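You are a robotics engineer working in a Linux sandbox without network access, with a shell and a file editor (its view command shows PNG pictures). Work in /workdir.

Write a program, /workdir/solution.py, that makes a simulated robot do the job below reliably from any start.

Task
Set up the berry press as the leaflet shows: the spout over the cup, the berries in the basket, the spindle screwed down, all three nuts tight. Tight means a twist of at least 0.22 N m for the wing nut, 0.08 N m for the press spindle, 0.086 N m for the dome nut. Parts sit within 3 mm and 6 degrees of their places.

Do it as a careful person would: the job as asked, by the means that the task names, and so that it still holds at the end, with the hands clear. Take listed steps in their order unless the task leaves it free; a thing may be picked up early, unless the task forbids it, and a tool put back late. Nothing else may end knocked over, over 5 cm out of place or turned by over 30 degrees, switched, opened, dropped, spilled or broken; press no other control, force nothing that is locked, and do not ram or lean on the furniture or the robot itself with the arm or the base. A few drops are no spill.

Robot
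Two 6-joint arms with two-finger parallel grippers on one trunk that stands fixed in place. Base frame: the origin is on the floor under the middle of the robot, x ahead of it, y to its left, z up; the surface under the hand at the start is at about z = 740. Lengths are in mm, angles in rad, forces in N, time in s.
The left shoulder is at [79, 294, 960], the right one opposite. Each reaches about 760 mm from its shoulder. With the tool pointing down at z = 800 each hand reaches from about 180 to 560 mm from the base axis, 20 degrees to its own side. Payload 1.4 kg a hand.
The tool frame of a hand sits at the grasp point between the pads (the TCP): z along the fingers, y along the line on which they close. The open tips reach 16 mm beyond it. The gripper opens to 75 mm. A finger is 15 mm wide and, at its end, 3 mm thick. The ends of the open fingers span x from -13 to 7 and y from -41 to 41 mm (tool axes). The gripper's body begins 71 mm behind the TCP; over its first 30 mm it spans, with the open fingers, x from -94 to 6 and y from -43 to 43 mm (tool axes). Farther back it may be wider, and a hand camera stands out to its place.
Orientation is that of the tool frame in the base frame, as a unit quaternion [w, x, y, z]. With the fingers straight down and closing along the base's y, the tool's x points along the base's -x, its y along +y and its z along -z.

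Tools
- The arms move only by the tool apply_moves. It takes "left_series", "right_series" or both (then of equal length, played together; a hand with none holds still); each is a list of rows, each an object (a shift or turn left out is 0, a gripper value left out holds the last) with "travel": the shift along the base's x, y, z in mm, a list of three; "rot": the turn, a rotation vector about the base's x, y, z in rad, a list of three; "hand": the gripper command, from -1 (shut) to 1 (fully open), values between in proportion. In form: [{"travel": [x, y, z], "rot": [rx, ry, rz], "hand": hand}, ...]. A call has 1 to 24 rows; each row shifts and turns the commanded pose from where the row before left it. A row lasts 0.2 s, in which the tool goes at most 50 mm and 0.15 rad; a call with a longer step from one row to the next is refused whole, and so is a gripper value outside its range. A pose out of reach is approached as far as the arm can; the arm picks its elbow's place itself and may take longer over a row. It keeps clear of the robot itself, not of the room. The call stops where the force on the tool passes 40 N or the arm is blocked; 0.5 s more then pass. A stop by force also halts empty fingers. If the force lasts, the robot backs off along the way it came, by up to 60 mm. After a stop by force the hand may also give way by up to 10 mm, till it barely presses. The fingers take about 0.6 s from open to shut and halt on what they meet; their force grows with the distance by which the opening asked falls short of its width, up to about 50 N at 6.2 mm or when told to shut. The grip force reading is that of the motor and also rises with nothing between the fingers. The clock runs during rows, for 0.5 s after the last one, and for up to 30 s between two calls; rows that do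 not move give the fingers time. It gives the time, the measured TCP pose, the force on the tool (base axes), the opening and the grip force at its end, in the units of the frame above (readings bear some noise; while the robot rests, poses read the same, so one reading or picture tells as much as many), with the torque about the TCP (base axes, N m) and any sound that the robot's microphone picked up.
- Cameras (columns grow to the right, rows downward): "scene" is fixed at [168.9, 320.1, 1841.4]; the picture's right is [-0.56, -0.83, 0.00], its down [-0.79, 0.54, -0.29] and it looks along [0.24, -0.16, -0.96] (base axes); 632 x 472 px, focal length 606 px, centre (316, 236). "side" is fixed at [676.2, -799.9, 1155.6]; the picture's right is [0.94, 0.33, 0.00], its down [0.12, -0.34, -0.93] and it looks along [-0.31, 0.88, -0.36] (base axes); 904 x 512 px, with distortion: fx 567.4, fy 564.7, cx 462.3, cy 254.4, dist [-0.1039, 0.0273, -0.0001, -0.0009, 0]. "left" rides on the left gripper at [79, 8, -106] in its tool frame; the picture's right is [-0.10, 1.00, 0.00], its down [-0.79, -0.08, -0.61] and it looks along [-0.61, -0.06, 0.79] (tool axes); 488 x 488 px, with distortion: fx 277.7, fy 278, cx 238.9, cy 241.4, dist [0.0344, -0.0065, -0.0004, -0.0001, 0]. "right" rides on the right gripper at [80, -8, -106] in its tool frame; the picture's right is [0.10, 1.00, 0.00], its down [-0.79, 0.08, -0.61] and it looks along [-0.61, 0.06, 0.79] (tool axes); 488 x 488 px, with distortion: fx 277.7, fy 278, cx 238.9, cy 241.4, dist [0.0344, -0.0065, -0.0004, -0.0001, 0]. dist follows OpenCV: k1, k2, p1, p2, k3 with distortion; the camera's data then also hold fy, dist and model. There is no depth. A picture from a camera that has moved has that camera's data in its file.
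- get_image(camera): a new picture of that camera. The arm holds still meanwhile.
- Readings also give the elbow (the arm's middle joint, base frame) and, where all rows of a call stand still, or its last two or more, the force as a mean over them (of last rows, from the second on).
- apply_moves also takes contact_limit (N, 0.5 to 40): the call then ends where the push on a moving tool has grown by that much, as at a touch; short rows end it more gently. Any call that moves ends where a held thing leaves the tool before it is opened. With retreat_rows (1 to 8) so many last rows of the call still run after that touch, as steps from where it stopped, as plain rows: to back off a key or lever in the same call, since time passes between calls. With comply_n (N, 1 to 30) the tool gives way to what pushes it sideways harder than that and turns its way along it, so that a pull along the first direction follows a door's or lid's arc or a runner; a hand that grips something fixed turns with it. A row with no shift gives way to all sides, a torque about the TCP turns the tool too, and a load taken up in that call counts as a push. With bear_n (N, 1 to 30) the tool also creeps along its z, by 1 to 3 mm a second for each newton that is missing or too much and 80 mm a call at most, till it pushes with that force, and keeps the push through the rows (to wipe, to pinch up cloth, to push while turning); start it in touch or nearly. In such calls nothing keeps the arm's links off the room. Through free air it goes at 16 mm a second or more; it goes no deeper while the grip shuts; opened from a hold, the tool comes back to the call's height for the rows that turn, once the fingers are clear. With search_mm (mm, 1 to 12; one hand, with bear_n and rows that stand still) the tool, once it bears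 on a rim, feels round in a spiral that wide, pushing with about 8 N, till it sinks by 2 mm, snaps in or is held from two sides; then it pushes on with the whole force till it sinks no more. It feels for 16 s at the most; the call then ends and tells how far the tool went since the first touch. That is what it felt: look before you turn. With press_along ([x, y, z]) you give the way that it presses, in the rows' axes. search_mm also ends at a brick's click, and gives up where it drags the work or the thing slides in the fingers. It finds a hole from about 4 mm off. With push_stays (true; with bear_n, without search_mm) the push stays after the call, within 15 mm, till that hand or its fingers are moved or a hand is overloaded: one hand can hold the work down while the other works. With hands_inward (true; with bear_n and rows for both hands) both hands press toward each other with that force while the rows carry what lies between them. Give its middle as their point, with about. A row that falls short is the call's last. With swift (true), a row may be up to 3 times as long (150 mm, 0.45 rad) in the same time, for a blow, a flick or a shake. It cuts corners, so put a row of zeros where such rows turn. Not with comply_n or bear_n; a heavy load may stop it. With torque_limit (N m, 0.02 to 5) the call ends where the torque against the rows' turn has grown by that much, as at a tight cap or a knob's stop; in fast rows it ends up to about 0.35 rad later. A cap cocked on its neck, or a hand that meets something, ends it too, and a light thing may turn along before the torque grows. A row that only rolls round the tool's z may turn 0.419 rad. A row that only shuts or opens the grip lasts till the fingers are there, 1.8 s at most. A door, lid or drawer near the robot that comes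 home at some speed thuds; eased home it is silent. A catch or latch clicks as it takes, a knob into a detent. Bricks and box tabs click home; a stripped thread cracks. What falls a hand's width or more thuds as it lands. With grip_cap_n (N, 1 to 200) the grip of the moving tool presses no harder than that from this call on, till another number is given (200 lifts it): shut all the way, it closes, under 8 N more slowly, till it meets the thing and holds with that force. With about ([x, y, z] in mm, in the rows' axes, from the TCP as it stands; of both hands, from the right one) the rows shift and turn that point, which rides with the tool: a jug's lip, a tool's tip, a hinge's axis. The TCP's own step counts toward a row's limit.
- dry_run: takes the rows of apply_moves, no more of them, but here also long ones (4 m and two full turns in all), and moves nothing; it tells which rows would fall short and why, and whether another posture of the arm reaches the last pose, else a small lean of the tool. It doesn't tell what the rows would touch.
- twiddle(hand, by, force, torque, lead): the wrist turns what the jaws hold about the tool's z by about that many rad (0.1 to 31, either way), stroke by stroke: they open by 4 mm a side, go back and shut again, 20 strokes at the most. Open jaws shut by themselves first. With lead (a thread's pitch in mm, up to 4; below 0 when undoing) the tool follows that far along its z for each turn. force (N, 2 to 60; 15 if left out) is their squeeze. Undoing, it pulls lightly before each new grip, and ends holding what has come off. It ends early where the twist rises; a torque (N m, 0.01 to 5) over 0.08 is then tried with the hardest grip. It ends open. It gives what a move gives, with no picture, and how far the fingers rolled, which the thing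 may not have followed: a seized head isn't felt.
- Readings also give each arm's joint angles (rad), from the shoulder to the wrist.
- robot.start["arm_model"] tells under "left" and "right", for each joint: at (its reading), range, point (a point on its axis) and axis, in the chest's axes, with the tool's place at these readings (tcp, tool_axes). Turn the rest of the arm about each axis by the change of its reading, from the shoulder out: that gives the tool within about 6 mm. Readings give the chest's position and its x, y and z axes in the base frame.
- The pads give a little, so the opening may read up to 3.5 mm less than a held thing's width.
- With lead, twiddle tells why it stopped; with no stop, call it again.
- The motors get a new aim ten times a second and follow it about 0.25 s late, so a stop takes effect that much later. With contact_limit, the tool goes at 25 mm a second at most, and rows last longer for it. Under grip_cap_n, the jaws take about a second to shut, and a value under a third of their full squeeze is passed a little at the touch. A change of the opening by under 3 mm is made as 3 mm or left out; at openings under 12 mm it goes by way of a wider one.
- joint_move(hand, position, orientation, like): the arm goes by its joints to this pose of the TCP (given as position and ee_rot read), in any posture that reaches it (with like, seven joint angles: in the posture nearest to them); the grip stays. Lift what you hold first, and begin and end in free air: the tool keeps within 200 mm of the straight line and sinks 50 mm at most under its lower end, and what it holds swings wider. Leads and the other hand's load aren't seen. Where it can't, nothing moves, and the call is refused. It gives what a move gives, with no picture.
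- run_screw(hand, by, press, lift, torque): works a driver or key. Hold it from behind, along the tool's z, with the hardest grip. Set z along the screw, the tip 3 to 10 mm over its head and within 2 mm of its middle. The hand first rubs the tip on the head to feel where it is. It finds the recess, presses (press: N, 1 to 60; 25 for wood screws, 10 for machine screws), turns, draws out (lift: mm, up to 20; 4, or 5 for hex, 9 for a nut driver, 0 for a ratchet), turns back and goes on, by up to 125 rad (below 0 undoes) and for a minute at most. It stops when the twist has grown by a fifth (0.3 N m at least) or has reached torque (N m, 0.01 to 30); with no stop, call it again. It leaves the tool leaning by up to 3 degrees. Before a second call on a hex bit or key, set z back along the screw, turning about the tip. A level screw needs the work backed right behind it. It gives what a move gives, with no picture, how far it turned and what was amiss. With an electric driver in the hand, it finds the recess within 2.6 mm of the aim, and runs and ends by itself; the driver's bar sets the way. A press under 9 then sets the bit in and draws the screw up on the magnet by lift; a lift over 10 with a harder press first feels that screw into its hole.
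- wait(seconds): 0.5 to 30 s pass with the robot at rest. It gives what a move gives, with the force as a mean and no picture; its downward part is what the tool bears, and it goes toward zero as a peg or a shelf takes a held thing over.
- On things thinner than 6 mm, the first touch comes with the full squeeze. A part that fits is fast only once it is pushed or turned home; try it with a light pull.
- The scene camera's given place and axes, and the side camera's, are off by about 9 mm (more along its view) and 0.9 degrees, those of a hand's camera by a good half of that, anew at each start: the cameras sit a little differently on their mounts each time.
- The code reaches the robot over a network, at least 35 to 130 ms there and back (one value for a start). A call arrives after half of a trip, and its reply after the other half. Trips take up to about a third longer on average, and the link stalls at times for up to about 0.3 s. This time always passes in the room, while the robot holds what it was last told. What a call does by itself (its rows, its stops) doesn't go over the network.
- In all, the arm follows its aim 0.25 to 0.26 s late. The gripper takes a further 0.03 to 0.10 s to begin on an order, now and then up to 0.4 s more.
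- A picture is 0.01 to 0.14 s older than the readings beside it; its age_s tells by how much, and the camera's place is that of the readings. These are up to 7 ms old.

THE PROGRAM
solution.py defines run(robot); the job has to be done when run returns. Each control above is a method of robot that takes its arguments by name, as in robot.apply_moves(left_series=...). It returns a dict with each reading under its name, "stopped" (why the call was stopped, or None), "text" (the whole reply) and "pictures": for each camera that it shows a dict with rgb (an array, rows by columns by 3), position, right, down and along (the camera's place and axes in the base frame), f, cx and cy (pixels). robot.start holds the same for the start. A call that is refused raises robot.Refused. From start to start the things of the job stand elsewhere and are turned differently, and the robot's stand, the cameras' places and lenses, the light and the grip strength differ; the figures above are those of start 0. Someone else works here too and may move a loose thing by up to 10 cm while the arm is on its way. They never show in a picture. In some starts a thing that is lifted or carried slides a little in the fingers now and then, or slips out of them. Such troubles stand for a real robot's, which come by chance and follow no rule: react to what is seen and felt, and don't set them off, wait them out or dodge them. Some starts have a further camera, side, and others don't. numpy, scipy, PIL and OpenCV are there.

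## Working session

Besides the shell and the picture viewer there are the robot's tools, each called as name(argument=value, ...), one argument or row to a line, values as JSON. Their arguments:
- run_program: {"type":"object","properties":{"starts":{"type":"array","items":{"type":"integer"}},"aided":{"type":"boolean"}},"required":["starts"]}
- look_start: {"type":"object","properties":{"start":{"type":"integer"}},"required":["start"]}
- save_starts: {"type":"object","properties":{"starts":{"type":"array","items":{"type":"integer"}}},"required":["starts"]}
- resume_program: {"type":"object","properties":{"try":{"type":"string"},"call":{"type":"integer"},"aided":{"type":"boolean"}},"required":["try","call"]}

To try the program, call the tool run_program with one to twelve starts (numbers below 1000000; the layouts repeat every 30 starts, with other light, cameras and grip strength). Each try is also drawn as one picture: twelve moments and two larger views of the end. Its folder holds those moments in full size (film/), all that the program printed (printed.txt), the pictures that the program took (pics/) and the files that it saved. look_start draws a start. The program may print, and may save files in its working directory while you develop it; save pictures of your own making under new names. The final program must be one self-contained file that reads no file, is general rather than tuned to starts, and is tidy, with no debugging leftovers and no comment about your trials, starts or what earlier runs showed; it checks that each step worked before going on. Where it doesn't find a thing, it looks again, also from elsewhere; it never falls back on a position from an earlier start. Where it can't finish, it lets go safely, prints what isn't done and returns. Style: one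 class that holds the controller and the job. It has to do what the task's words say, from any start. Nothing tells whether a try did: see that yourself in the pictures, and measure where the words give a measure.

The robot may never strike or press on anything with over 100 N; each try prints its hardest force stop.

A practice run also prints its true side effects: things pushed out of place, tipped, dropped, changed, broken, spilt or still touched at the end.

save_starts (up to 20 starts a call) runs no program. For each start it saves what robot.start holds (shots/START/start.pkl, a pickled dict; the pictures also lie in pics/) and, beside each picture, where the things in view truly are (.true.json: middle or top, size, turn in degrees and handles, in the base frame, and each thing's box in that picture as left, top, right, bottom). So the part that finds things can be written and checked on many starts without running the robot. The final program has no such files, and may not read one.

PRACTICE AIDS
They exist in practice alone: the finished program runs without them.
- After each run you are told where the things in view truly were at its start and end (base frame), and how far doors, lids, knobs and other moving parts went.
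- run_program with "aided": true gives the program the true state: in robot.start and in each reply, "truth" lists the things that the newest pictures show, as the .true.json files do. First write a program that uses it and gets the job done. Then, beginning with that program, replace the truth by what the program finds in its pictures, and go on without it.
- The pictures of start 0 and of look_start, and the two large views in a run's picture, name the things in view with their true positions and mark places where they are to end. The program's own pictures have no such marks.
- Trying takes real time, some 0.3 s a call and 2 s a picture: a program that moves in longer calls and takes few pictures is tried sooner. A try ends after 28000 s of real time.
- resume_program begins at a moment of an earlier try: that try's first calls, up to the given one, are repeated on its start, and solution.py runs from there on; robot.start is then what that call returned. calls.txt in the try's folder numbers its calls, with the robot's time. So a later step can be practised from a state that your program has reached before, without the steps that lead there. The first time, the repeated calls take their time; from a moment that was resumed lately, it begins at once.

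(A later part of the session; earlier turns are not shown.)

```bash
cd /workdir && cat src/p6_plan.py
```

```text
    # ------------------------------------------------------------ keeping clear

    def clearance(self, balls, but=(), extra=()):
        """How far each ball (x, y, z, r) is from the table, the things on it and the walls that may border it."""
        points, radii = balls[:, :3], balls[:, 3]
        beyond = np.abs(points) - STAND
        stand = norm(np.maximum(beyond, 0), axis=1) + np.minimum(beyond.max(1), 0)
        x, y, z = apply(inv(self.table), points).T
        gaps = np.minimum(np.min([z, stand, TABLE_HALF[0] - x, TABLE_HALF[1] - y, TABLE_HALF[1] + 110 + y], 0) - radii, 60)
        for part, T in [(part, self.pose_of(part)) for part in self.standing(but)] + list(extra):
            near = norm(points - T[:3, 3], axis=1) - radii < part.size + 40
            if near.any():
                local = apply(inv(T), points[near])
                distances = np.min([solid.distance(local) for solid in part.solids], 0) - 10 * (part.kind == "leaflet")
                gaps[near] = np.minimum(gaps[near], distances - radii[near])
        return gaps

    def room(self, arm, path, gap, but=(), load=True):
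        """For each reading of a path, how far the arm, its hand and its load are from anything."""
        hand = hand_balls(gap)
        if arm.load and load:
            cloud = apply(arm.load_pose, arm.load.cloud)
            hand = np.vstack([hand, np.column_stack([cloud, np.ones(len(cloud))])])
        balls = []
        for q in path:
            T, links = arm.chain(q + arm.error(q))
            balls.append(np.vstack([moved_balls(T, hand), links]))
        return self.clearance(np.vstack(balls), but).reshape(len(path), -1).min(1)

    @staticmethod
    def raised(arm, T, z, slack=0.15):
        """Readings with the tool at height z above T, leant out or drawn back as far as it takes to keep this slack."""
        T = shifted(T, (z - T[2, 3]) * UP)
        outward, aside, _ = rot_z(arm.bearing(T[:3, 3])).T
        choices = sorted(((lean, back) for lean in range(0, 50, 3) for back in range(0, 200, 15)),
                         key=lambda c: 3 * c[0] + c[1])
        poses = np.array([shifted(turned(T, T[:3, 3], -aside * lean * DEG), -back * outward) for lean, back in choices])
        return arm.solve(poses[np.argmax(np.minimum(arm.slack(poses), slack))])

    @staticmethod
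    def room_wanted(room, way):
        """The room that a path should have after this much way from an end at which it has this room."""
        return np.minimum(18, min(room, 0.7 * room) - 1 + 0.2 * way)

    def way_up(self, arm, T, gap):
        """The drift to the side, for each mm of height, with which the hand best gets clear of the pose T."""
        heights, options = np.arange(0, 141, 10), []
        for drift in [0, *(0.45 * rot_z(k * PI / 4)[:, 0] for k in range(8))]:
            path = [arm.solve(T), *(self.raised(arm, shifted(T, h * drift), T[2, 3] + h) for h in heights[1:])]
            room = self.room(arm, path, gap)
            options.append(((room - self.room_wanted(room[0], heights))[1:].min(), drift))
            if options[0][0] > 0:
                break
        return max(options, key=lambda option: option[0])[1]

    def route(self, arm, goal, gap):
        """Corner readings of a way to the pose goal (up, across and down again), and whether it is a narrow one."""
        start = arm.tool()
        hang = 16 if arm.load is None else max(16, *(start[2, 3] - apply(start @ arm.load_pose, arm.load.cloud)[:, 2]))
        low, top = TABLE + 85 + hang, max(start[2, 3], goal[2, 3])
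        near = norm(offset(goal, start)[:3]) < 70
        heights = [*np.arange(max(low, top), max(top + 90, TABLE + 250 + hang), 20), *np.arange(low - 15, top, -15)]
        ends, best = [(T, self.way_up(arm, T, gap)) for T in (start, goal)], (-15, None)
        for z in [0] * bool(near) + heights:
            up, down = ([self.raised(arm, shifted(T, min(h - T[2, 3], 140) * drift), h) for h in np.arange(z, T[2, 3] + 8, -30)]
                        for T, drift in ends)
            corners = np.array([arm.q, *up[::-1], *down, arm.solve(goal)])
            path, way = self.resample(arm, corners, 10, 0.1)
            room = self.room(arm, path, gap)
            spare = (room - np.minimum(self.room_wanted(room[0], way), self.room_wanted(room[-1], way[-1] - way))).min()
            if spare >= 0:
                return corners, False
            best = max(best, (spare, corners), key=lambda item: item[0])
        if best[1] is None:
            raise Trouble("no clear way for the %s arm" % arm.name)
        return best[1], True

    @staticmethod
    def resample(arm, corners, mm, rad, ease=False):
        """Readings along the corners, at most so far apart, and the way in mm to each."""
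        points = np.array([arm.forward(q)[:3, 3] for q in corners])
        turns = np.abs(np.diff(corners, axis=0)) * (2.2, 2.2, 2, 1.3, 1.3, 1)
        marks = np.append(0, np.cumsum(np.maximum(norm(np.diff(points, axis=0), axis=1) / mm, turns.max(1) / rad) + 1e-6))
        n = int(marks[-1]) + 1
        ticks = np.arange(n + 1.0)
        if ease:
            ticks = np.unique(np.clip([0.35, *np.arange(1, n - 0.9), n - 0.9, n - 0.4, n - 0.12, n], 0.35, n))
        ticks *= marks[-1] / n
        return np.stack([np.interp(ticks, marks, joint) for joint in corners.T], 1), ticks * mm

    def travel(self, arm, goal, gap=None):
        """Takes the tool to the pose goal on a clear way, and sets the opening once it is under way."""
        for _ in range(3):
            if self.reply[arm.name + "_joint angles"][3] < JOINT_LOW[2]:
                dbg("   UNLOCK", self.reply[arm.name + "_joint angles"])
                arm.command = arm.forward(self.raised(arm, arm.tool(), arm.tool()[2, 3] + 50))
                self.resync(arm)
            corners, narrow = self.route(arm, goal, max(gap or 0, arm.gap))
            slowly = narrow or straightness(corners).max() > 0.17
            path = list(self.resample(arm, corners, *((18, 0.15) if slowly else (42, 0.3)), ease=True)[0])
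            gaps = [gap if q is path[-1] or norm(offset(arm.tool(q), arm.tool())[:3]) > 50 else None for q in path]
            stopped = self.send(arm, self.commands(arm, path), gaps, swift=True)
            if stopped and stopped != SHORT:
                reached = norm(np.array(path) - arm.q, axis=1).argmin()
                self.resync(arm)
                self.send(arm, self.commands(arm, path[max(reached - 2, 0):reached][::-1]))
                raise Trouble("the %s arm was stopped: %s" % (arm.name, stopped))
            there = norm(offset(arm.tool(), goal) * (1, 1, 1, 200, 200, 200)) < 22
            if not there:
                dbg("   fell short", show(offset(arm.tool(), goal)), arm.q)
                arm.command = arm.forward(arm.q)
            if arm.calls > 5 or not there:
                self.resync(arm)
            if there:
                return
        raise Trouble("the %s arm fell short" % arm.name)

    def home(self, arm):
        """Where a hand waits: high, drawn in, and as far to its side as the walls allow."""
        for heading in np.arange(50, 0, -12) * DEG * arm.side:
            T = pose(aim(heading, 5 * DEG), arm.base + rot_z(heading) @ (215, 0, 35))
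            if self.room(arm, [arm.solve(T)], 75).min() > 35:
                break
        return T

    def park(self, arm):
        if norm(offset(arm.tool(), self.home(arm))[:3]) > 30:
            self.travel(arm, self.home(arm))

    def make_way(self, arm):
        """Parks the other arm."""
        self.park(self.right if arm is self.left else self.left)

    # ------------------------------------------------------------ choosing holds

    @staticmethod
    def hold_costs(arm, grip, poses, rise):
        """The cost of each hold (grasp, turn) on a part at these poses; infinite where it is out of reach."""
        tools = np.asarray(poses)[..., None, None, :, :] @ grip.grasps
        both = np.array([tools, shifted(tools, rise * UP)])
        slack, q = arm.slack(both).min(0), arm.solve(both)
        lowest = (tools[..., 2, :3] @ BODY[:, :3].T + tools[..., 2, 3:] - BODY[:, 3]).min(-1)
        lean = np.arctan2(-tools[..., 2, 0], -tools[..., 2, 2])
        able = (slack > 0.03) & (np.abs(tools[..., 2, 1]) < 0.15) & (lowest > TABLE + 1.5) & (np.abs(lean) < 72 * DEG)
        cost = ((lean / DEG - 8) / 30) ** 2 + (np.maximum(lean / DEG - 59, 0) / 2.5) ** 2
        cost += 0.15 / np.maximum(slack, 0.03) + 0.1 * q[0, ..., 5] ** 2 + 100 * straightness(q).max(0) ** 2
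        return np.where(able, cost + grip.strains[:, None] + arm.wariness(tools), np.inf)

    def clear_hold(self, arm, part, T, grasps, costs, rise, gap):
        """The cheapest of the grasps that touches nothing else, as (cost, tool pose), or None."""
        best = None
        for turn in np.argsort(costs):
            if not np.isfinite(costs[turn]) or best and costs[turn] > best[0]:
                break
            tool = T @ grasps[turn]
            balls = np.vstack([moved_balls(tool, hand_balls(gap)), arm.chain(arm.inverse(tool))[1]])
            balls = np.vstack([balls + (0, 0, z, 0) for z in np.linspace(0, rise, int(rise / 25) + 2)])
            high = balls[:, 2] - balls[:, 3] > tool[2, 3] - 4
            gaps = self.clearance(balls, [part])
            if gaps.min() > -1.5 and gaps[high].min() > 3:
                option = costs[turn] + 12 / min(gaps[high].min(), 24), tool
                best = option if best is None or option[0] < best[0] else best
        return best

    def clear_holds(self, arm, part, grip, poses, rise, gap, turn=0):
        """For each grasp its least cost at any of the poses, and the (part's pose, tool's pose) of that.

        The arm has to be able to give the part this turn, too.
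        """
        costs = self.hold_costs(arm, grip, poses, rise)
        if turn:
            costs = np.maximum(costs, self.hold_costs(arm, grip, poses @ pose(rot_z(turn)), rise))
        least, holds = np.full(len(grip.grasps), np.inf), {}
        for k, grasps in enumerate(grip.grasps):
            for i in np.argsort(costs[:, k].min(1)):
                if costs[i, k].min() < least[k]:
                    option = self.clear_hold(arm, part, poses[i], grasps, costs[i, k], rise, gap)
                    if option and option[0] < least[k]:
                        least[k], holds[k] = option[0], (poses[i], option[1])
        return least, holds

    def take_cost(self, part):
        """The least cost at which any hand gets at a part as it lies; infinite if none does."""
        return min((self.clear_holds(arm, part, grip, [self.pose_of(part)], part.lift(grip), grip.open)[0].min()
                    for grip in part.grips for arm in self.arms), default=np.inf)

    def free_spots(self, part, keep_out=()):
        """Poses at which a part may be put down on the table, and a cost for each."""
        grid = np.array([(x, y) for x in range(200, 640, 30) for y in range(-480, 481, 30)], float)
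        taken = [other.footprint(self.pose_of(other)) for other in self.standing([part])] + list(keep_out)
        here, poses, costs = self.pose_of(part)[:2, 3], [], []
        for yaw in np.arange(0, 2 * PI / part.yaws - 1e-6, 30 * DEG):
            rim = part.footprint(pose(rot_z(yaw)) @ part.rest)
            points = grid[:, None] + np.vstack([rim, rim.mean(0)])
            free = np.min([outside(outline, points).min(1) for outline in taken], 0)
            for i in np.flatnonzero((free > 18) & (outside(self.area, points).max(1) < -5)):
                poses.append(flat(*grid[i], yaw) @ part.rest)
                costs.append(60 / min(free[i], 70) + norm(grid[i] - here) / 400)
        some = np.argsort(costs)[::len(costs) * part.grip.grasps[..., 0, 0].size // 150000 + 1]
        return np.array(poses)[some], np.array(costs)[some]

    def plan_relay(self, part, grip, takes, ends, spots, spot_costs):
        """The cheapest way to an end over spots on the table, for a part that is first taken with this grip.

        takes and ends are costs for each arm and grasp. A hold is checked for room once it's on the cheapest way.
        Returns the cost, the first hold as (arm, spot, grasp) and its tool pose, or None.
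        """
        turns = {each: np.array([self.hold_costs(arm, each, spots, part.lift(each)) for arm in self.arms])
                 for each in {grip, part.grip}}
        costs, tools = {each: turns[each].min(3) for each in turns}, {}
        for count in range(1500):
            onward = ends
            for _ in range(3):
                rest = (costs[part.grip] + onward[:, None]).min((0, 2)) + spot_costs + RELAY_COST
                onward = np.minimum(ends, (costs[part.grip] + rest[:, None]).min(1))
            totals = takes[:, None] + costs[grip] + rest[:, None]
            if not np.isfinite(totals.min()):
                break
            i, spot, k = first = np.unravel_index(totals.argmin(), totals.shape)
            way = [(grip, *first)]
            for _ in range(3):
                i, k = np.unravel_index((costs[part.grip][:, spot] + onward).argmin(), onward.shape)
                way.append((part.grip, i, spot, k))
                if onward[i, k] == ends[i, k]:
                    break
                spot = (costs[part.grip][i, :, k] + rest).argmin()
                way.append((part.grip, i, spot, k))
            if tools.keys() >= set(way):
                dbg("   relay", count, len(way), totals.min())
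                return totals.min(), first, tools[way[0]]
            for each, i, spot, k in set(way) - tools.keys():
                cost, tools[each, i, spot, k] = self.clear_hold(self.arms[i], part, spots[spot], each.grasps[k], turns[each][i, spot, k],
                                                                part.lift(each), each.open) or (np.inf, None)
                costs[each][i, spot, k] = max(costs[each][i, spot, k], cost - 1.5)
        dbg("   no relay", count)
        return None

    def plan_carry(self, part, ends, keep_out=()):
        """The first leg of the cheapest way to an end, by way of the table where need be.

        ends gives for each arm the cost and the hold of each grasp at the end of the way.
        """
        here, legs, spots = self.pose_of(part), [], None
        for grip in part.grips:
            takes = {arm: self.clear_holds(arm, part, grip, [here], part.lift(grip), grip.open) for arm in self.arms}
            take_costs, end_costs = (np.array([holds[arm][0] for arm in self.arms]) for holds in (takes, ends))
            if grip is part.grip:
                legs += [Leg(takes[arm][0][k] + ends[arm][0][k], arm, grip, inv(here) @ takes[arm][1][k][1], *ends[arm][1][k], True)
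                         for arm in self.arms for k in takes[arm][1] if k in ends[arm][1]]
                if any(leg.cost < RELAY_COST for leg in legs):
                    break
                spots = self.free_spots(part, keep_out)
            relay = self.plan_relay(part, grip, take_costs + 2 * (grip is not part.grip), end_costs, *spots)
            if relay:
                cost, (i, spot, k), tool = relay
                legs.append(Leg(cost, self.arms[i], grip, inv(here) @ takes[self.arms[i]][1][k][1], spots[0][spot], tool, False))
            if legs and grip is part.grip and take_costs.min() < AWKWARD:
                break
        if not legs:
            raise Trouble("no hand can carry the " + part.name)
        return min(legs, key=lambda leg: leg.cost)
```

```bash
cd /workdir && cat src/p7_handle.py
```

```text
    # ------------------------------------------------------------ taking and putting down

    def take(self, arm, part, grip, grasp):
        """Takes a part; grasp is the tool's pose in its frame. Returns False if it lies too unlike what was planned for."""
        lift, planned = part.lift(grip) * UP, self.pose_of(part)

        def slack(T):
            return arm.slack(np.array([T @ grasp, shifted(T @ grasp, lift)])).min()

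        self.make_way(arm)
        for _ in range(3):
            self.travel(arm, shifted(self.pose_of(part) @ grasp, lift), grip.open)
            T = self.pinpoint(arm, part)
            if T is None:
                part.trust = 0
                raise Trouble("the %s is not where it was" % part.name)
            if norm(offset(T, planned) * (1, 1, 0, 0, 0, 100)) > 20 or slack(T) < min(0.6 * slack(planned), 0.09):
                return False
            miss = offset(shifted(T @ grasp, lift), arm.tool())
            if norm(miss[:2]) < 12 and norm(miss[3:]) < 0.2:
                break
        ray = unit(T[:3, 3] - (arm.tool() @ arm.mount)[:3, 3])
        lead = self.straight(arm, arm.tool(), shifted(T @ grasp, 0.6 * lift), 15)
        lead += [arm.solve(shifted(T @ grasp, h * UP)) for h in np.arange(0.6 * lift[2] - 8, 14, -8)]
        if grip.grounded and part.seat is None:
            self.peck(arm, T @ grasp, 8, lead)
            error = self.depth_error(ray, arm.tool()[2, 3] - (T @ grasp)[2, 3], 3)
            T = shifted(T, error)
            dbg("   touch", error)
            if norm(offset(arm.tool(), T @ grasp)[:2]) > 2:
                self.peck(arm, T @ grasp)
        else:
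            self.land(arm, T @ grasp, lead, 2.5)
        self.pick_up(arm, part, grip, T, grasp)
        return True

    def pick_up(self, arm, part, grip, T, grasp):
        """Shuts the fingers on a part at the pose T, and lifts it."""
        dbg("   at grasp", show(offset(arm.tool(), T @ grasp)))
        self.fingers(arm, 0, grip.squeeze)
        dbg("   gap", arm.gap, show(offset(arm.tool(), T @ grasp)), self.force(arm))
        if not grip.fits(arm.gap):
            part.trust = 0
            raise Trouble("the fingers missed the " + part.name)
        held = inv(arm.tool()) @ T
        if part.seat is None:
            part.origin = T
        arm.load, arm.grip, part.spot, part.seat = part, grip, None, None
        arm.load_pose = arm.load_guess = shifted(held, (0, -(held @ grasp)[1, 3], 0))
        self.rise(arm, 0.5 * part.lift(grip))

    def feel_load(self, arm, view):
        """Finds from a picture how the load sits between the fingers, in which it may have slid."""
        part, tool = arm.load, arm.tool()
        across = unit(tool[:3, 1] * (1, 1, 0))
        axes = np.transpose([np.cross(across, UP), across, UP])
        guess, turn = tool @ arm.load_guess, 0.02 if part.turns < 24 else 0.001
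        T, share = self.refit(view, part, guess, (2, 0.7, 0.6 if arm.grip.grounded else 1.2), 0.02, turn, axes)
        poses = [turned(guess, tool[:3, 3], angle * tool[:3, 1]) for angle in np.arange(-24, 25, 3) * DEG * (part.kind != "berries")]
        found = view.search(part.solids, poses, disc_of_shifts(12, 1.2) @ axes[:, [0, 2, 1]].T, self.screens(view, part, guess))
        slid, slid_share = self.refit(view, part, found[0][1], (1.5, 0.7, 1.5), 0.04, turn, axes) if found else (T, 0)
        if slid_share > max(1.2 * share, part.enough) + 0.07:
            dbg("   SLID", show(offset(slid, guess)))
            arm.load_pose = arm.load_guess = inv(tool) @ slid
        elif share > part.enough:
            arm.load_pose = inv(tool) @ T

    def let_go(self, arm, spare, rise):
        """Opens the fingers and lifts the hand off. Returns the pose at which the part was left."""
        T = self.pose_of(arm.load)
        for _ in range(3):
            self.fingers(arm, min(arm.grip.width + spare, 75))
            if arm.gap > arm.grip.width + 4:
                arm.load = None
                self.rise(arm, rise)
                return T
            self.rise(arm, 6)
        raise Trouble("the fingers do not let go of the " + arm.load.name)

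    def put_down(self, arm, T, tool):
        """Sets the load on the table at the pose T, with the tool at about this pose."""
        part = arm.load
        self.travel(arm, shifted(tool, 18 * UP))
        self.feel_load(arm, self.look(arm))
        spot = *(T @ inv(part.rest))[:2, 3], yaw_of(self.pose_of(part) @ inv(part.rest))
        goal = flat(*spot) @ part.rest @ inv(arm.load_pose)
        self.slide(arm, shifted(goal, -5 * UP), 6)
        dbg("   put", show(offset(arm.tool(), goal)), self.force(arm))
        left = self.let_go(arm, arm.grip.spare, part.lift(arm.grip)) @ inv(part.rest)
        part.spot = np.array([*left[:2, 3], yaw_of(left)])
        self.unsettle(part, 5, 0.1)

    def set_down(self, arm):
        """Puts the load on the best free spot that the hand can reach as it holds it, or else back where it lay."""
        part, grip = arm.load, copy(arm.grip)
        grip.grasps, grip.strains = (part.alike @ inv(arm.load_pose))[None], np.zeros(1)
        spots, spot_costs = self.free_spots(part)
        for height in (0, 4, 10, 20):
            poses = shifted(spots, height * UP)
            costs = self.hold_costs(arm, grip, poses, part.lift(grip))[:, 0]
            for i in np.argsort(costs.min(1) + spot_costs)[:150]:
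                option = self.clear_hold(arm, part, poses[i], grip.grasps[0], costs[i], part.lift(grip), grip.open)
                if option:
                    return self.put_down(arm, spots[i], option[1])
        tools = part.origin @ grip.grasps[0]
        self.put_down(arm, part.origin, tools[arm.slack(tools).argmax()])

    def set_aside(self, part, keep_out):
        """Moves a part to a free spot outside these outlines."""
        leg = self.plan_carry(part, {arm: (np.zeros(len(part.grip.grasps)), {}) for arm in self.arms}, keep_out)
        dbg("ASIDE", part.name, leg.arm.name, leg.place[:3, 3])
        if self.take(leg.arm, part, leg.grip, leg.grasp):
            self.put_down(leg.arm, leg.place, leg.tool)

    # ------------------------------------------------------------ fitting

    def seat_for(self, part):
        """Where in the frame a part is to end."""
        return pose(p=np.add(part.step.place, self.parts[part.step.on].seat[:3, 3] if part.step.on else 0))

    def end_holds(self, part):
        """For each arm, the costs and the holds with which it can let go of a part at its place."""
        step = part.step
        yaws = np.arange(0, PI, 15 * DEG) if part.kind == "wing" else [0]
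        poses = [self.pose_of(self.frame) @ self.seat_for(part) @ pose(rot_z(yaw), step.release * UP) for yaw in yaws]
        return {arm: self.clear_holds(arm, part, part.grip, poses, step.entry - step.release + 15, part.grip.width + 9,
                                      -CATCH * (part.kind in THREADS)) for arm in self.arms}

    def fetch(self, part):
        """Takes a part, by way of the table where need be. Returns the arm, and the part's turn in the frame."""
        for _ in range(9):
            _, arm, grip, grasp, T, tool, last = self.plan_carry(part, self.end_holds(part))
            dbg("PLAN", part.name, arm.name, "last" if last else T[:3, 3], "lean %.0f %.0f" % tuple(np.arctan2(-t[2, 0], -t[2, 2]) / DEG for t in (self.pose_of(part) @ grasp, tool)), arm.solve(tool), self.robot.t)
            arm.tried.append(self.pose_of(part) @ grasp)
            taken = self.take(arm, part, grip, grasp)
            arm.tried.pop()
            if taken:
                arm.tried.append(tool)
                if last:
                    return arm, yaw_of(inv(self.pose_of(self.frame)) @ tool @ inv(grasp))
                self.put_down(arm, T, tool)
        raise Trouble("the %s could not be brought to the frame" % part.name)

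    def vantage(self, arm, goal):
        """A pose of the tool near goal, and turned like it, from which the frame is seen past the load."""
        best = self.outlook(arm, goal), goal
        for distance, height in product((35, 60, 85, 110), (0, 25)):
            if best[0] > GOOD_SIGHT or not arm.load and best[0] > FAIR_SIGHT:
                break
            for heading in np.arange(12) * PI / 6:
                T = shifted(goal, rot_z(heading) @ (distance, 0, height))
                if arm.slack(T) > 0.1 and self.room(arm, [arm.solve(T)], arm.gap)[0] > 8:
                    best = max(best, (self.outlook(arm, T) - distance / 4, T), key=lambda option: option[0])
        dbg("   vantage %.0f %.0f" % (self.outlook(arm, goal), best[0]), offset(best[1], goal)[:3])
        return best[1]

    def visit_press(self, arm, goal, gap=None):
        """Takes the tool to the pose goal by the frame, and makes sure on the way where the frame is."""
        goal = inv(self.pose_of(self.frame)) @ goal
        for again in (False, True):
            if again:
                self.find_again([self.frame])
            self.make_way(arm)
            self.travel(arm, self.vantage(arm, self.pose_of(self.frame) @ goal), gap)
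            if self.sight(arm, self.look(arm), self.frame, hopeless=0.25) is not None:
                break
        goal = arm.bias @ self.pose_of(self.frame) @ goal
        if norm(offset(goal, arm.tool())[:3]) > 25:
            self.travel(arm, goal)

    def look_at_press(self, arm, name=None):
        """Finds the frame in a new picture, and the named part on it. Returns the view and the frame's pose."""
        view = self.look(arm)
        self.sight(arm, view, self.frame)
        frame = arm.bias @ self.pose_of(self.frame)
        if name:
            part = self.parts[name]
            T, share = self.refit(view, part, frame @ part.seat, (1.2, 1.2, 0.5), 0.005, 0.01 if part.turns < 24 else 0.001)
            if share > 0.3:
                part.seat[:2, 3] = (inv(frame) @ T)[:2, 3]
        return view, frame

    def aim_at_seat(self, arm, yaw):
        """From a new picture, the tool's pose that has the load on its seat with this turn."""
        view, frame = self.look_at_press(arm, arm.load.step.on)
        self.feel_load(arm, view)
        return frame @ self.seat_for(arm.load) @ pose(rot_z(yaw)) @ inv(arm.load_pose)

    def line_up(self, arm, yaw):
        """Hovers with the load over what takes it. Returns the tool's pose for the seat."""
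        height = arm.load.step.entry + 11
        tool = self.pose_of(self.frame) @ self.seat_for(arm.load) @ pose(rot_z(yaw)) @ inv(arm.load_pose)
        self.visit_press(arm, shifted(tool, height * UP))
        for _ in range(3):
            tool = self.aim_at_seat(arm, yaw)
            miss = offset(shifted(tool, height * UP), arm.tool())
            dbg("   line up", show(miss))
            if norm(miss[:2]) < 4 and norm(miss[3:]) < 0.035 and abs(miss[2]) < 6:
                break
            self.follow(arm, [arm.solve(shifted(tool, (height + h) * UP)) for h in (7, 4, 1.5, 0)])
        return tool

    def peck(self, arm, rim, depth=5, lead=()):
        """Comes straight down from a little above the pose rim, and bears lightly on what is there."""
        now = arm.tool()
        if now[2, 3] < rim[2, 3] + 6:
            self.follow(arm, [arm.solve(shifted(now, h * UP)) for h in np.arange(rim[2, 3] - now[2, 3] + 9, 0, -6)[::-1]])
            self.resync(arm)
            lead = self.straight(arm, arm.tool(), shifted(rim, 12 * UP), 15)
        self.follow(arm, [*lead, *(arm.solve(shifted(rim, h * UP)) for h in (11, 7, 4, 1.5, -0.5, -0.6 * depth, -depth))])

    @staticmethod
    def depth_error(ray, height, doubt):
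        """How far off a thing is that was felt this much higher than seen, given the doubt about its depth along ray."""
        height, spread = np.clip(height, -7, 7), doubt ** 2 * ray[2] * ray
        return np.append(spread[:2] * height / (spread[2] + 0.7), height)

    def wiggle(self, arm, radius):
        """Presses the load down lightly while it circles and rocks a little."""
        T, centre, path = arm.tool(), self.pose_of(arm.load)[:3, 3], []
        for k in range(1, 18):
            u = min(k / 8, (17 - k) / 3, 1) * rot_z(k * 2 * PI / 6.5)[:, 0]
            path.append(arm.solve(shifted(turned(T, centre, 1.5 * DEG * u), radius * u)))
        self.follow(arm, path, force=-3 * UP)

    def sink(self, arm, z):
        """Lowers the load till the tool is at this height or goes no farther."""
        for _ in range(4):
            before = arm.tool()[2, 3]
            if before < z + 0.5:
                break
            self.slide(arm, shifted(arm.tool(), (z - before - 3) * UP), 6)
            if arm.tool()[2, 3] > z + 0.5:
                self.wiggle(arm, 1.5)
            dbg("   sink", arm.tool()[2, 3] - z, self.force(arm))
            if arm.tool()[2, 3] > before - 1:
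                break

    def work_in(self, arm, yaw):
        """Feels the load into what takes it, and turns it onto its thread if it has one."""
        part, step = arm.load, arm.load.step
        tool = self.line_up(arm, yaw)
        ray = unit(self.pose_of(part)[:3, 3] - (arm.tool() @ arm.mount)[:3, 3])
        ahead = unit(ray * (1, 1, 0))
        way = step.entry - step.release
        margin = min(way / 2, 2 * step.play)
        for a, b in SEARCH:
            self.peck(arm, shifted(tool, step.entry * UP + a * ahead + b * np.cross(UP, ahead)))
            x = offset(arm.tool(), tool)
            if part.kind == "berries":
                self.slide(arm, shifted(tool, step.release * UP), 6)
            elif way:
                self.wiggle(arm, 3)
                if arm.tool()[2, 3] < tool[2, 3] + step.entry - margin:
                    self.sink(arm, tool[2, 3] + step.release)
            dbg("   work in", a, b, show(x)[:3], show(offset(arm.tool(), tool)), "entry", step.entry, self.force(arm))
            tool = self.aim_at_seat(arm, yaw)
            miss = offset(arm.tool(), tool)
            dbg("   seen", show(miss))
            sunk = way and miss[2] < step.release + margin
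            if part.kind in THREADS:
                if norm(miss[:2]) < (8 if sunk else 3) and self.catch_thread(arm):
                    return
            elif sunk and norm(miss[:2]) < max(step.play + 1.2, way / 3):
                return
            if miss[2] > step.entry - 3:
                tool = shifted(tool, self.depth_error(ray, miss[2] - step.entry, 2 if part.size < 30 else 1))
        raise Trouble("the %s does not go in" % part.name)

    def inspect(self, part, arm=None):
        """Looks at a part on the frame, first from where this arm is. Returns how far it lies from its seat.

        That is a shift, a lean and a turn. A part that isn't seen from any side counts as lost.
        """
        spread, turn = (0.5, 0.5, 3) if part.kind in THREADS else (1.5, 1.5, 2), 0.03 if part.turns < 24 else 0.001
        marks, eyes = apply(self.pose_of(part), part.cloud[::9]), []
        for k in range(5):
            if k or not arm:
                arm = self.go_look(marks, np.ones(len(marks)), eyes)[0]
            if self.outlook(arm, arm.tool()) < FAIR_SIGHT:
                continue
            view, frame = self.look_at_press(arm)
            T = frame @ part.seat
            if part.kind == "berries":
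                seen = view.shows_colour(part, grid_of(shifted(T, 38 * UP), 14, 14, 2), self.screens(view, part, T))
            else:
                T, share = self.refit(view, part, T, spread, 0.015, turn)
                if share < 0.7 and part.kind not in THREADS:
                    askew, askew_share = view.fit_askew(part.solids, T, turn, self.screens(view, part, T))
                    dbg("   askew %.2f %.2f" % (share, askew_share), show(offset(askew, T)))
                    if askew_share > share + 0.25:
                        T, share = askew, askew_share
                seen = share > part.enough
            if part.kind == "pan":
                seen &= any(score > SPOUT for score, _ in view.spout_turns(part, T, 0.02, self.screens(view, part, T)))
            if seen:
                seat = inv(frame) @ T
                part.seat, part.trust = pose(rot_z(yaw_of(seat)), seat[:3, 3]), SURE
                dbg("   SEAT", part.name, show(np.r_[offset(seat, self.seat_for(part))[:3], lean_of(seat), 0, yaw_of(seat)]))
                return np.append(offset(seat, self.seat_for(part))[:3], (lean_of(seat), yaw_of(seat)))
        self.lose(part)
        raise Trouble("the %s is not seen in its place" % part.name)

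    def sits_right(self, part, arm=None):
        """Whether a part without a thread is seen to be home in its seat."""
        *aside, height, lean, turn = self.inspect(part, arm)
        centred = norm(aside) < max(part.step.play + 1.2, part.step.entry / 3)
        return centred and height < 2.5 and lean < 4 * DEG and (part.turns > 1 or abs(turn) < 3.2 * DEG)
```

```bash
cd /workdir && cat src/pa_survey.py src/pb_job.py
```

```text
    # ------------------------------------------------------------ finding things

    def finds(self, view, parts, others):
        """What a picture shows of these parts, no two in one place: (odds, weight of the evidence, kind, pose)."""
        grid = grid_of(self.table, *TABLE_HALF + 10, 3)
        contrast, matches = contrasts(view.tints(grid)), []
        for kind in {part.kind: None for part in parts}:
            alike = [part for part in parts if part.kind == kind]
            part = min(alike, key=lambda part: part.trust)
            points = [np.append(each.spot[:2], TABLE) for each in alike
                      if each.spot is not None and view.shown(each, self.pose_of(each), others) > 0.3]
            reaches = [0.4 * part.radius + 28] * len(points)
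            for point in view.blobs(part, grid, contrast, others) if part.trust < SURE else ():
                if all(norm((point - each)[:2]) > 0.3 * part.radius + 15 for each in points):
                    points.append(point)
                    reaches.append(0.6 * part.radius + (30 if kind == "basket" else 8))
            missing = len(alike)
            for point, reach in zip(points, reaches):
                found = view.match(part, point, reach, others) if missing else []
                matches += [(odds, part, T) for odds, T in found if odds > -4]
                missing -= any(odds > 6 for odds, _ in found)
        matches.sort(key=lambda match: -match[0])
        outlines = [cv2.convexHull(view.project(apply(T, part.cloud)).astype(np.float32)) for _, part, T in matches]
        free, finds = np.ones(len(matches), bool), []
        for i, (odds, part, T) in enumerate(matches):
            if not free[i] or odds < -1.5:
                continue
            lead = odds + 2
            for k, (rival, other, place) in enumerate(matches):
                shared = cv2.intersectConvexConvex(outlines[i], outlines[k])[0]
                if free[k] and shared > 0.4 * min(cv2.contourArea(outlines[i]), cv2.contourArea(outlines[k])):
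                    free[k] = False
                    if other is not part or abs(wrap(offset(place, T)[5], 2 * PI / part.yaws)) > 0.3:
                        lead = min(lead, 2 * (odds - rival))
            sharp = min(1, max(1.3, part.radius / 40) / view.grain(T[:3, 3])) * view.shown(part, T, others)
            finds.append((odds, min(lead, 5) * sharp ** 2 + 0.02 * (odds + 2), part.kind, T))
        return finds

    def scan(self, view, arm=None, parts=None):
        """Notes what a picture shows of the things on the table."""
        loads = [each.load for each in self.arms if each.load]
        loose = [part for part in parts or self.parts.values() if part.seat is None and part not in loads]
        others = [(part.solids, self.pose_of(part)) for part in self.standing(loose) + loads]
        for kinds in ROUNDS:
            group, eye = [part for part in loose if part.kind in kinds], inv(view.T)
            screens = {part: self.pose_of(part) for part in group if part.top > 100 and part.spot is not None}
            for odds, weight, kind, T in self.finds(view, group, others) if group else ():
                T = view.T @ eye @ T
                alike = [part for part in group if part.kind == kind]
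                same = [part for part in alike if part.spot is not None and norm(
                    (part.spot_at(T) - part.spot) * (1, 1, 100)) < 20 + 0.1 * part.radius + 10 * view.grain(T[:3, 3])]
                part = max(same, key=lambda part: part.trust) if same else min(alike, key=lambda part: part.trust, default=None)
                dbg("   find", kind, "%.1f" % weight, part and part.name, "same" * len(same), T[:2, 3])
                if part is None or not same and weight < part.trust:
                    continue
                group = [each for each in group if each is not part]
                if not same or part.trust < min(weight, 1):
                    part.spot, part.trust = part.spot_at(T), part.trust * bool(same)
                    self.unsettle(part, 25, 0.15)
                part.trust += weight if arm else min(weight, 1.5)
                if odds > 2 or part.top > 100:
                    screens[part] = T
                if arm and weight > 0.5 and part.name != "leaflet":
                    before = inv(view.T)
                    self.sight(arm, view, part, flat(*part.spot_at(T), (T @ inv(part.rest))[2, 3]) @ part.rest)
                    screens = {each: view.T @ before @ place for each, place in screens.items()}
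            others += [(part.solids, T) for part, T in screens.items()]

    @staticmethod
    def prospects(cameras, points):
        """How likely each of these hand cameras is to make out a thing at each of the points."""
        rays = points - cameras[:, None, :3, 3]
        x, y, z = np.moveaxis(rays @ cameras[:, :3, :3], -1, 0)
        beside_fingers = (np.abs(x) < 0.72 * z) & (y < -0.12 * z) | (np.abs(x) < 0.15 * z) & (y < 0.35 * z)
        distance = norm(rays, axis=2)
        near = np.minimum(np.minimum(distance / 220, 320 / distance), 0.92) ** 1.5
        return (beside_fingers & (y > -0.72 * z)) * near * np.sqrt(np.abs(rays[..., 2]) / distance)

    def go_look(self, points, chances, eyes, arms=None):
        """Takes a hand to where it is likeliest to see a thing that has these chances to be at the points.

        It keeps away from the earlier places of the camera in eyes, and adds the new one.
        Returns the arm, and how well it sees each point.
        """
        tall = [part for part in self.standing() if part.top > 100]
        lowest = TABLE + (90 if len(tall) == 2 else 240)
        likely = np.argsort(-chances)[:300] if np.sort(chances)[-300:].sum() > 0.8 * chances.sum() else slice(0, None, 4)
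        options = []
        for arm in arms or self.arms:
            tools = arm.views[arm.views[:, 2, 3] > lowest]
            cameras = tools @ arm.mount
            fresh = np.prod([1 - 0.9 * np.exp(-(norm(cameras[:, :3, 3] - eye, axis=1) / 120) ** 2) for eye in eyes], 0)
            fresh = fresh * (1 - norm(tools[:, :3, 3] - arm.tool()[:3, 3], axis=1) / 3000) * np.exp(-arm.wariness(tools))
            options += zip(self.prospects(cameras, points[likely]) @ chances[likely] * fresh, fresh, [arm] * len(tools), tools)
        best = (0,)
        for hope, fresh, arm, T in sorted(options, key=lambda option: -option[0]):
            if hope < 1.15 * best[0] or hope == 0:
                break
            if self.room(arm, [arm.solve(T)], 75).min() < 35:
                continue
            eye = apply(T, arm.mount[:3, 3])
            shown = self.prospects((T @ arm.mount)[None], points)[0] * ~ROBOT.hides(points, eye)
            for part in tall:
                back = inv(self.pose_of(part))
                local = apply(back, points)
                shown *= ~hidden(part.solids, local, apply(back, eye)) | (norm(local, axis=1).max() < part.size)
            best = max(best, (shown[likely] @ chances[likely] * fresh, arm, T, shown, eye), key=lambda option: option[0])
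        if len(best) == 1:
            raise Trouble("no hand can look there")
        _, arm, T, shown, eye = best
        eyes.append(eye)
        self.make_way(arm)
        arm.tried.append(T)
        self.travel(arm, T, None if arm.load else 75)
        arm.tried.pop()
        return arm, shown

    def locate(self, parts, looks):
        """Looks from place after place till these parts are surely found."""
        points = grid_of(shifted(self.table, 12 * UP), *TABLE_HALF - 15, 20).reshape(-1, 3)
        unseen, eyes = 1.0 * (self.clearance(np.c_[points, 0 * points[:, 0]], self.parts.values()) > 0), []
        for _ in range(looks):
            chances = 0
            for part in parts:
                if part.trust < (1 if part.name == "leaflet" else SURE):
                    chances += unseen / len(points) * (1 if part.spot is None else 0.2)
                    if part.spot is not None:
                        variance = self.covariance[part.slot, part.slot][0, 0] + 400 + 0.2 * part.radius ** 2
                        bell = np.exp(-0.5 * ((points[:, :2] - part.spot[:2]) ** 2).sum(1) / variance)
                        chances += np.sqrt(unseen) * bell / (bell.sum() + 1e-9)
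            if not np.any(chances):
                return
            arm, shown = self.go_look(points, chances, eyes)
            dbg("LOOK", arm.name, eyes[-1], self.robot.t, {p.name: round(p.trust, 1) for p in parts if p.trust < SURE})
            self.scan(self.look(arm), arm)
            unseen *= 1 - shown

    def overview(self):
        """Parks both hands, and scans the scene camera's picture."""
        for arm in sorted(self.arms, key=lambda arm: -arm.side * arm.tool()[1, 3]):
            self.park(arm)
        self.scan(View(self.robot.get_image(camera="scene")["pictures"]["scene"]))

    def survey(self):
        """Finds everything on the table, and calibrates the hands' cameras and the arms on the way."""
        frame = self.frame
        self.scan(View(self.robot.start["pictures"]["scene"]), parts=[frame, self.parts["leaflet"]])
        self.overview()
        for arm in self.arms:
            self.find_mount(arm)
        if frame.trust < 1:
            self.locate([frame], 20)
        if frame.trust < 1:
            raise Trouble("the frame is not found")
        before = frame.spot.copy()
        marks = [(x, 0, z) for x in (-POST_X, POST_X) for z in (20, 160)] + [(0, RING_Y, 15), (0, 0, PLATTER)]
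        for arm in self.arms:
            eyes = []
            for _ in range(3):
                self.go_look(apply(self.pose_of(frame), marks), np.ones(len(marks)), eyes, [arm])
                self.scan(self.look(arm), arm, [frame])
            dbg("CAL", arm.errors / DEG, frame.spot)
        error = (frame.spot - before) * (1, 1, 0)
        self.table = shifted(self.table, error)
        for part in self.standing([frame]):
            part.spot += error
        self.locate(list(self.parts.values()), 24)
        corners = apply(self.table, [(*corner, 0) for corner in (TABLE_HALF - 35) * list(product((-1, 1), repeat=2))])
        self.area = np.vstack([corners[:, :2], *[part.footprint(self.pose_of(part)) for part in self.standing() if part.trust > SURE]])

    def lose(self, part):
        """Notes that a part has left a hand or its seat, and may be anywhere near."""
        T = self.pose_of(part)
        dbg("LOST", part.name, T[:3, 3])
        for arm in self.arms:
            arm.load = None if arm.load is part else arm.load
        part.spot, part.seat, part.trust, part.caught = np.append(T[:2, 3], yaw_of(T)), None, 0, False

    def find_again(self, parts):
        """Looks for parts that aren't where they were thought to be."""
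        for part in parts:
            part.trust = 0
            self.unsettle(part, 60, 1)
        self.overview()
        self.locate(parts, 14)

    # ------------------------------------------------------------ the steps

    def arrange(self, part):
        """Moves the frame if a part's step needs it. The yoke covers the posts, so its step is the last chance."""
        last = part.name == "yoke"
        for each in self.standing() if last else [part]:
            if each.grips and each.seat is None and self.take_cost(each) > AWKWARD:
                self.move_frame(partial(self.crowding, each))
        if last or min(costs.min() for costs, _ in self.end_holds(part).values()) > 3.4:
            self.move_frame(self.overreach)

    def insert(self, part):
        """Brings a part to its place in the frame, and leaves it there; one with a thread has then taken on it."""
        if "yoke" in self.parts:
            self.arrange(part)
        arm, yaw = self.fetch(part)
        self.work_in(arm, self.room_to_catch(arm, yaw) if part.kind in THREADS else yaw)
        self.leave(arm, part.step.release if part.kind in THREADS else 0)
        return arm

    def leave(self, arm, height):
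        """Lets go of the load, which is to stay this high over its seat."""
        part = arm.load
        yaw = yaw_of(inv(self.pose_of(self.frame)) @ self.pose_of(part))
        part.seat, part.caught = self.seat_for(part) @ pose(rot_z(yaw), height * UP), part.kind in THREADS
        self.let_go(arm, 14 if part.caught else 9, 40)

    def recover(self, part):
        """Looks for what is lost; for the part of this step first on its seat, if it was last near that."""
        if part.trust < FOUND and part.spot is not None and self.frame.trust >= FOUND:
            seat = self.seat_for(part) @ pose(p=part.step.release * UP * (part.kind in THREADS))
            if norm(part.spot[:2] - (self.pose_of(self.frame) @ seat)[:2, 3]) < 25:
                part.spot, part.seat = None, seat
        if part.seat is not None and (part.caught or part.trust < FOUND):
            try:
                self.inspect(part)
            except Trouble as trouble:
                print("Trouble:", trouble)
        lost = [each for each in self.parts.values() if each.trust < FOUND and each.seat is None and each.name != "leaflet"]
        if lost:
            self.find_again(lost)

    def mount(self, part):
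        """Does the leaflet's step for one part, and checks it."""
        for thing in (self.frame, part):
            if thing.trust < FOUND:
                raise Trouble("the %s is not found" % thing.name)
        if part.kind in THREADS:
            if not part.caught:
                self.insert(part)
            self.screw_down(part)
        elif part.seat is None or not self.sits_right(part):
            if not self.sits_right(part, self.insert(part)):
                raise Trouble("the %s does not sit right" % part.name)
        part.seat[2, 3] = self.seat_for(part)[2, 3]
        if part.name == "yoke":
            self.frame.solids = self.frame.solids + yoke_solids(SHOULDER)
            del self.parts["yoke"]

    def free_hand(self, arm):
        """After trouble, gets a hand clear of the work, and puts down what it still holds."""
        arm.command = arm.forward(arm.q)
        self.resync(arm)
        part = arm.load
        if part:
            self.fingers(arm, 0, arm.grip.squeeze)
            if arm.gap < 0.35 * arm.grip.width:
                self.lose(part)
        if not arm.load:
            self.fingers(arm, min(arm.gap + 16, 75))
            return self.rise(arm, 30)
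        miss = (inv(self.pose_of(self.frame) @ self.seat_for(part)) @ self.pose_of(part))[:3, 3]
        if norm(miss[:2]) < 15 and miss[2] < part.step.entry + 5:
            if self.stays_put(arm):
                return self.leave(arm, miss[2])
            self.rise(arm, part.step.entry + 10 - miss[2])
        self.set_down(arm)

    def persist(self, step, *parts):
        """Tries a step again after trouble, with the hands freed and whatever is lost sought anew."""
        for arm in self.arms:
            arm.tried = []
        for attempt in range(TRIES):
            try:
                if attempt:
                    for arm in self.arms:
                        self.free_hand(arm)
                    for part in parts:
                        self.recover(part)
                return step(*parts)
            except (Trouble, self.robot.Refused) as trouble:
                print("Trouble:", trouble)
        raise Trouble("%d tries failed" % TRIES)

    def withdraw(self):
        """Leaves both hands empty and clear of the work."""
        for arm in self.arms:
            self.free_hand(arm)
        for arm in self.arms:
            self.park(arm)

    def work(self):
        to_do = list(STEPS)
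        try:
            self.persist(self.survey)
            while to_do:
                self.persist(self.mount, self.parts[to_do[0]])
                dbg("DONE", to_do[0], self)
                del to_do[0]
            print("The press is set up.")
        except Trouble as trouble:
            print("Not done: %s (%s)." % (", ".join(to_do), trouble))
        try:
            self.persist(self.withdraw)
        except Trouble:
            print("The hands could not be withdrawn.")


def run(robot):
    BerryPress(robot).work()
```

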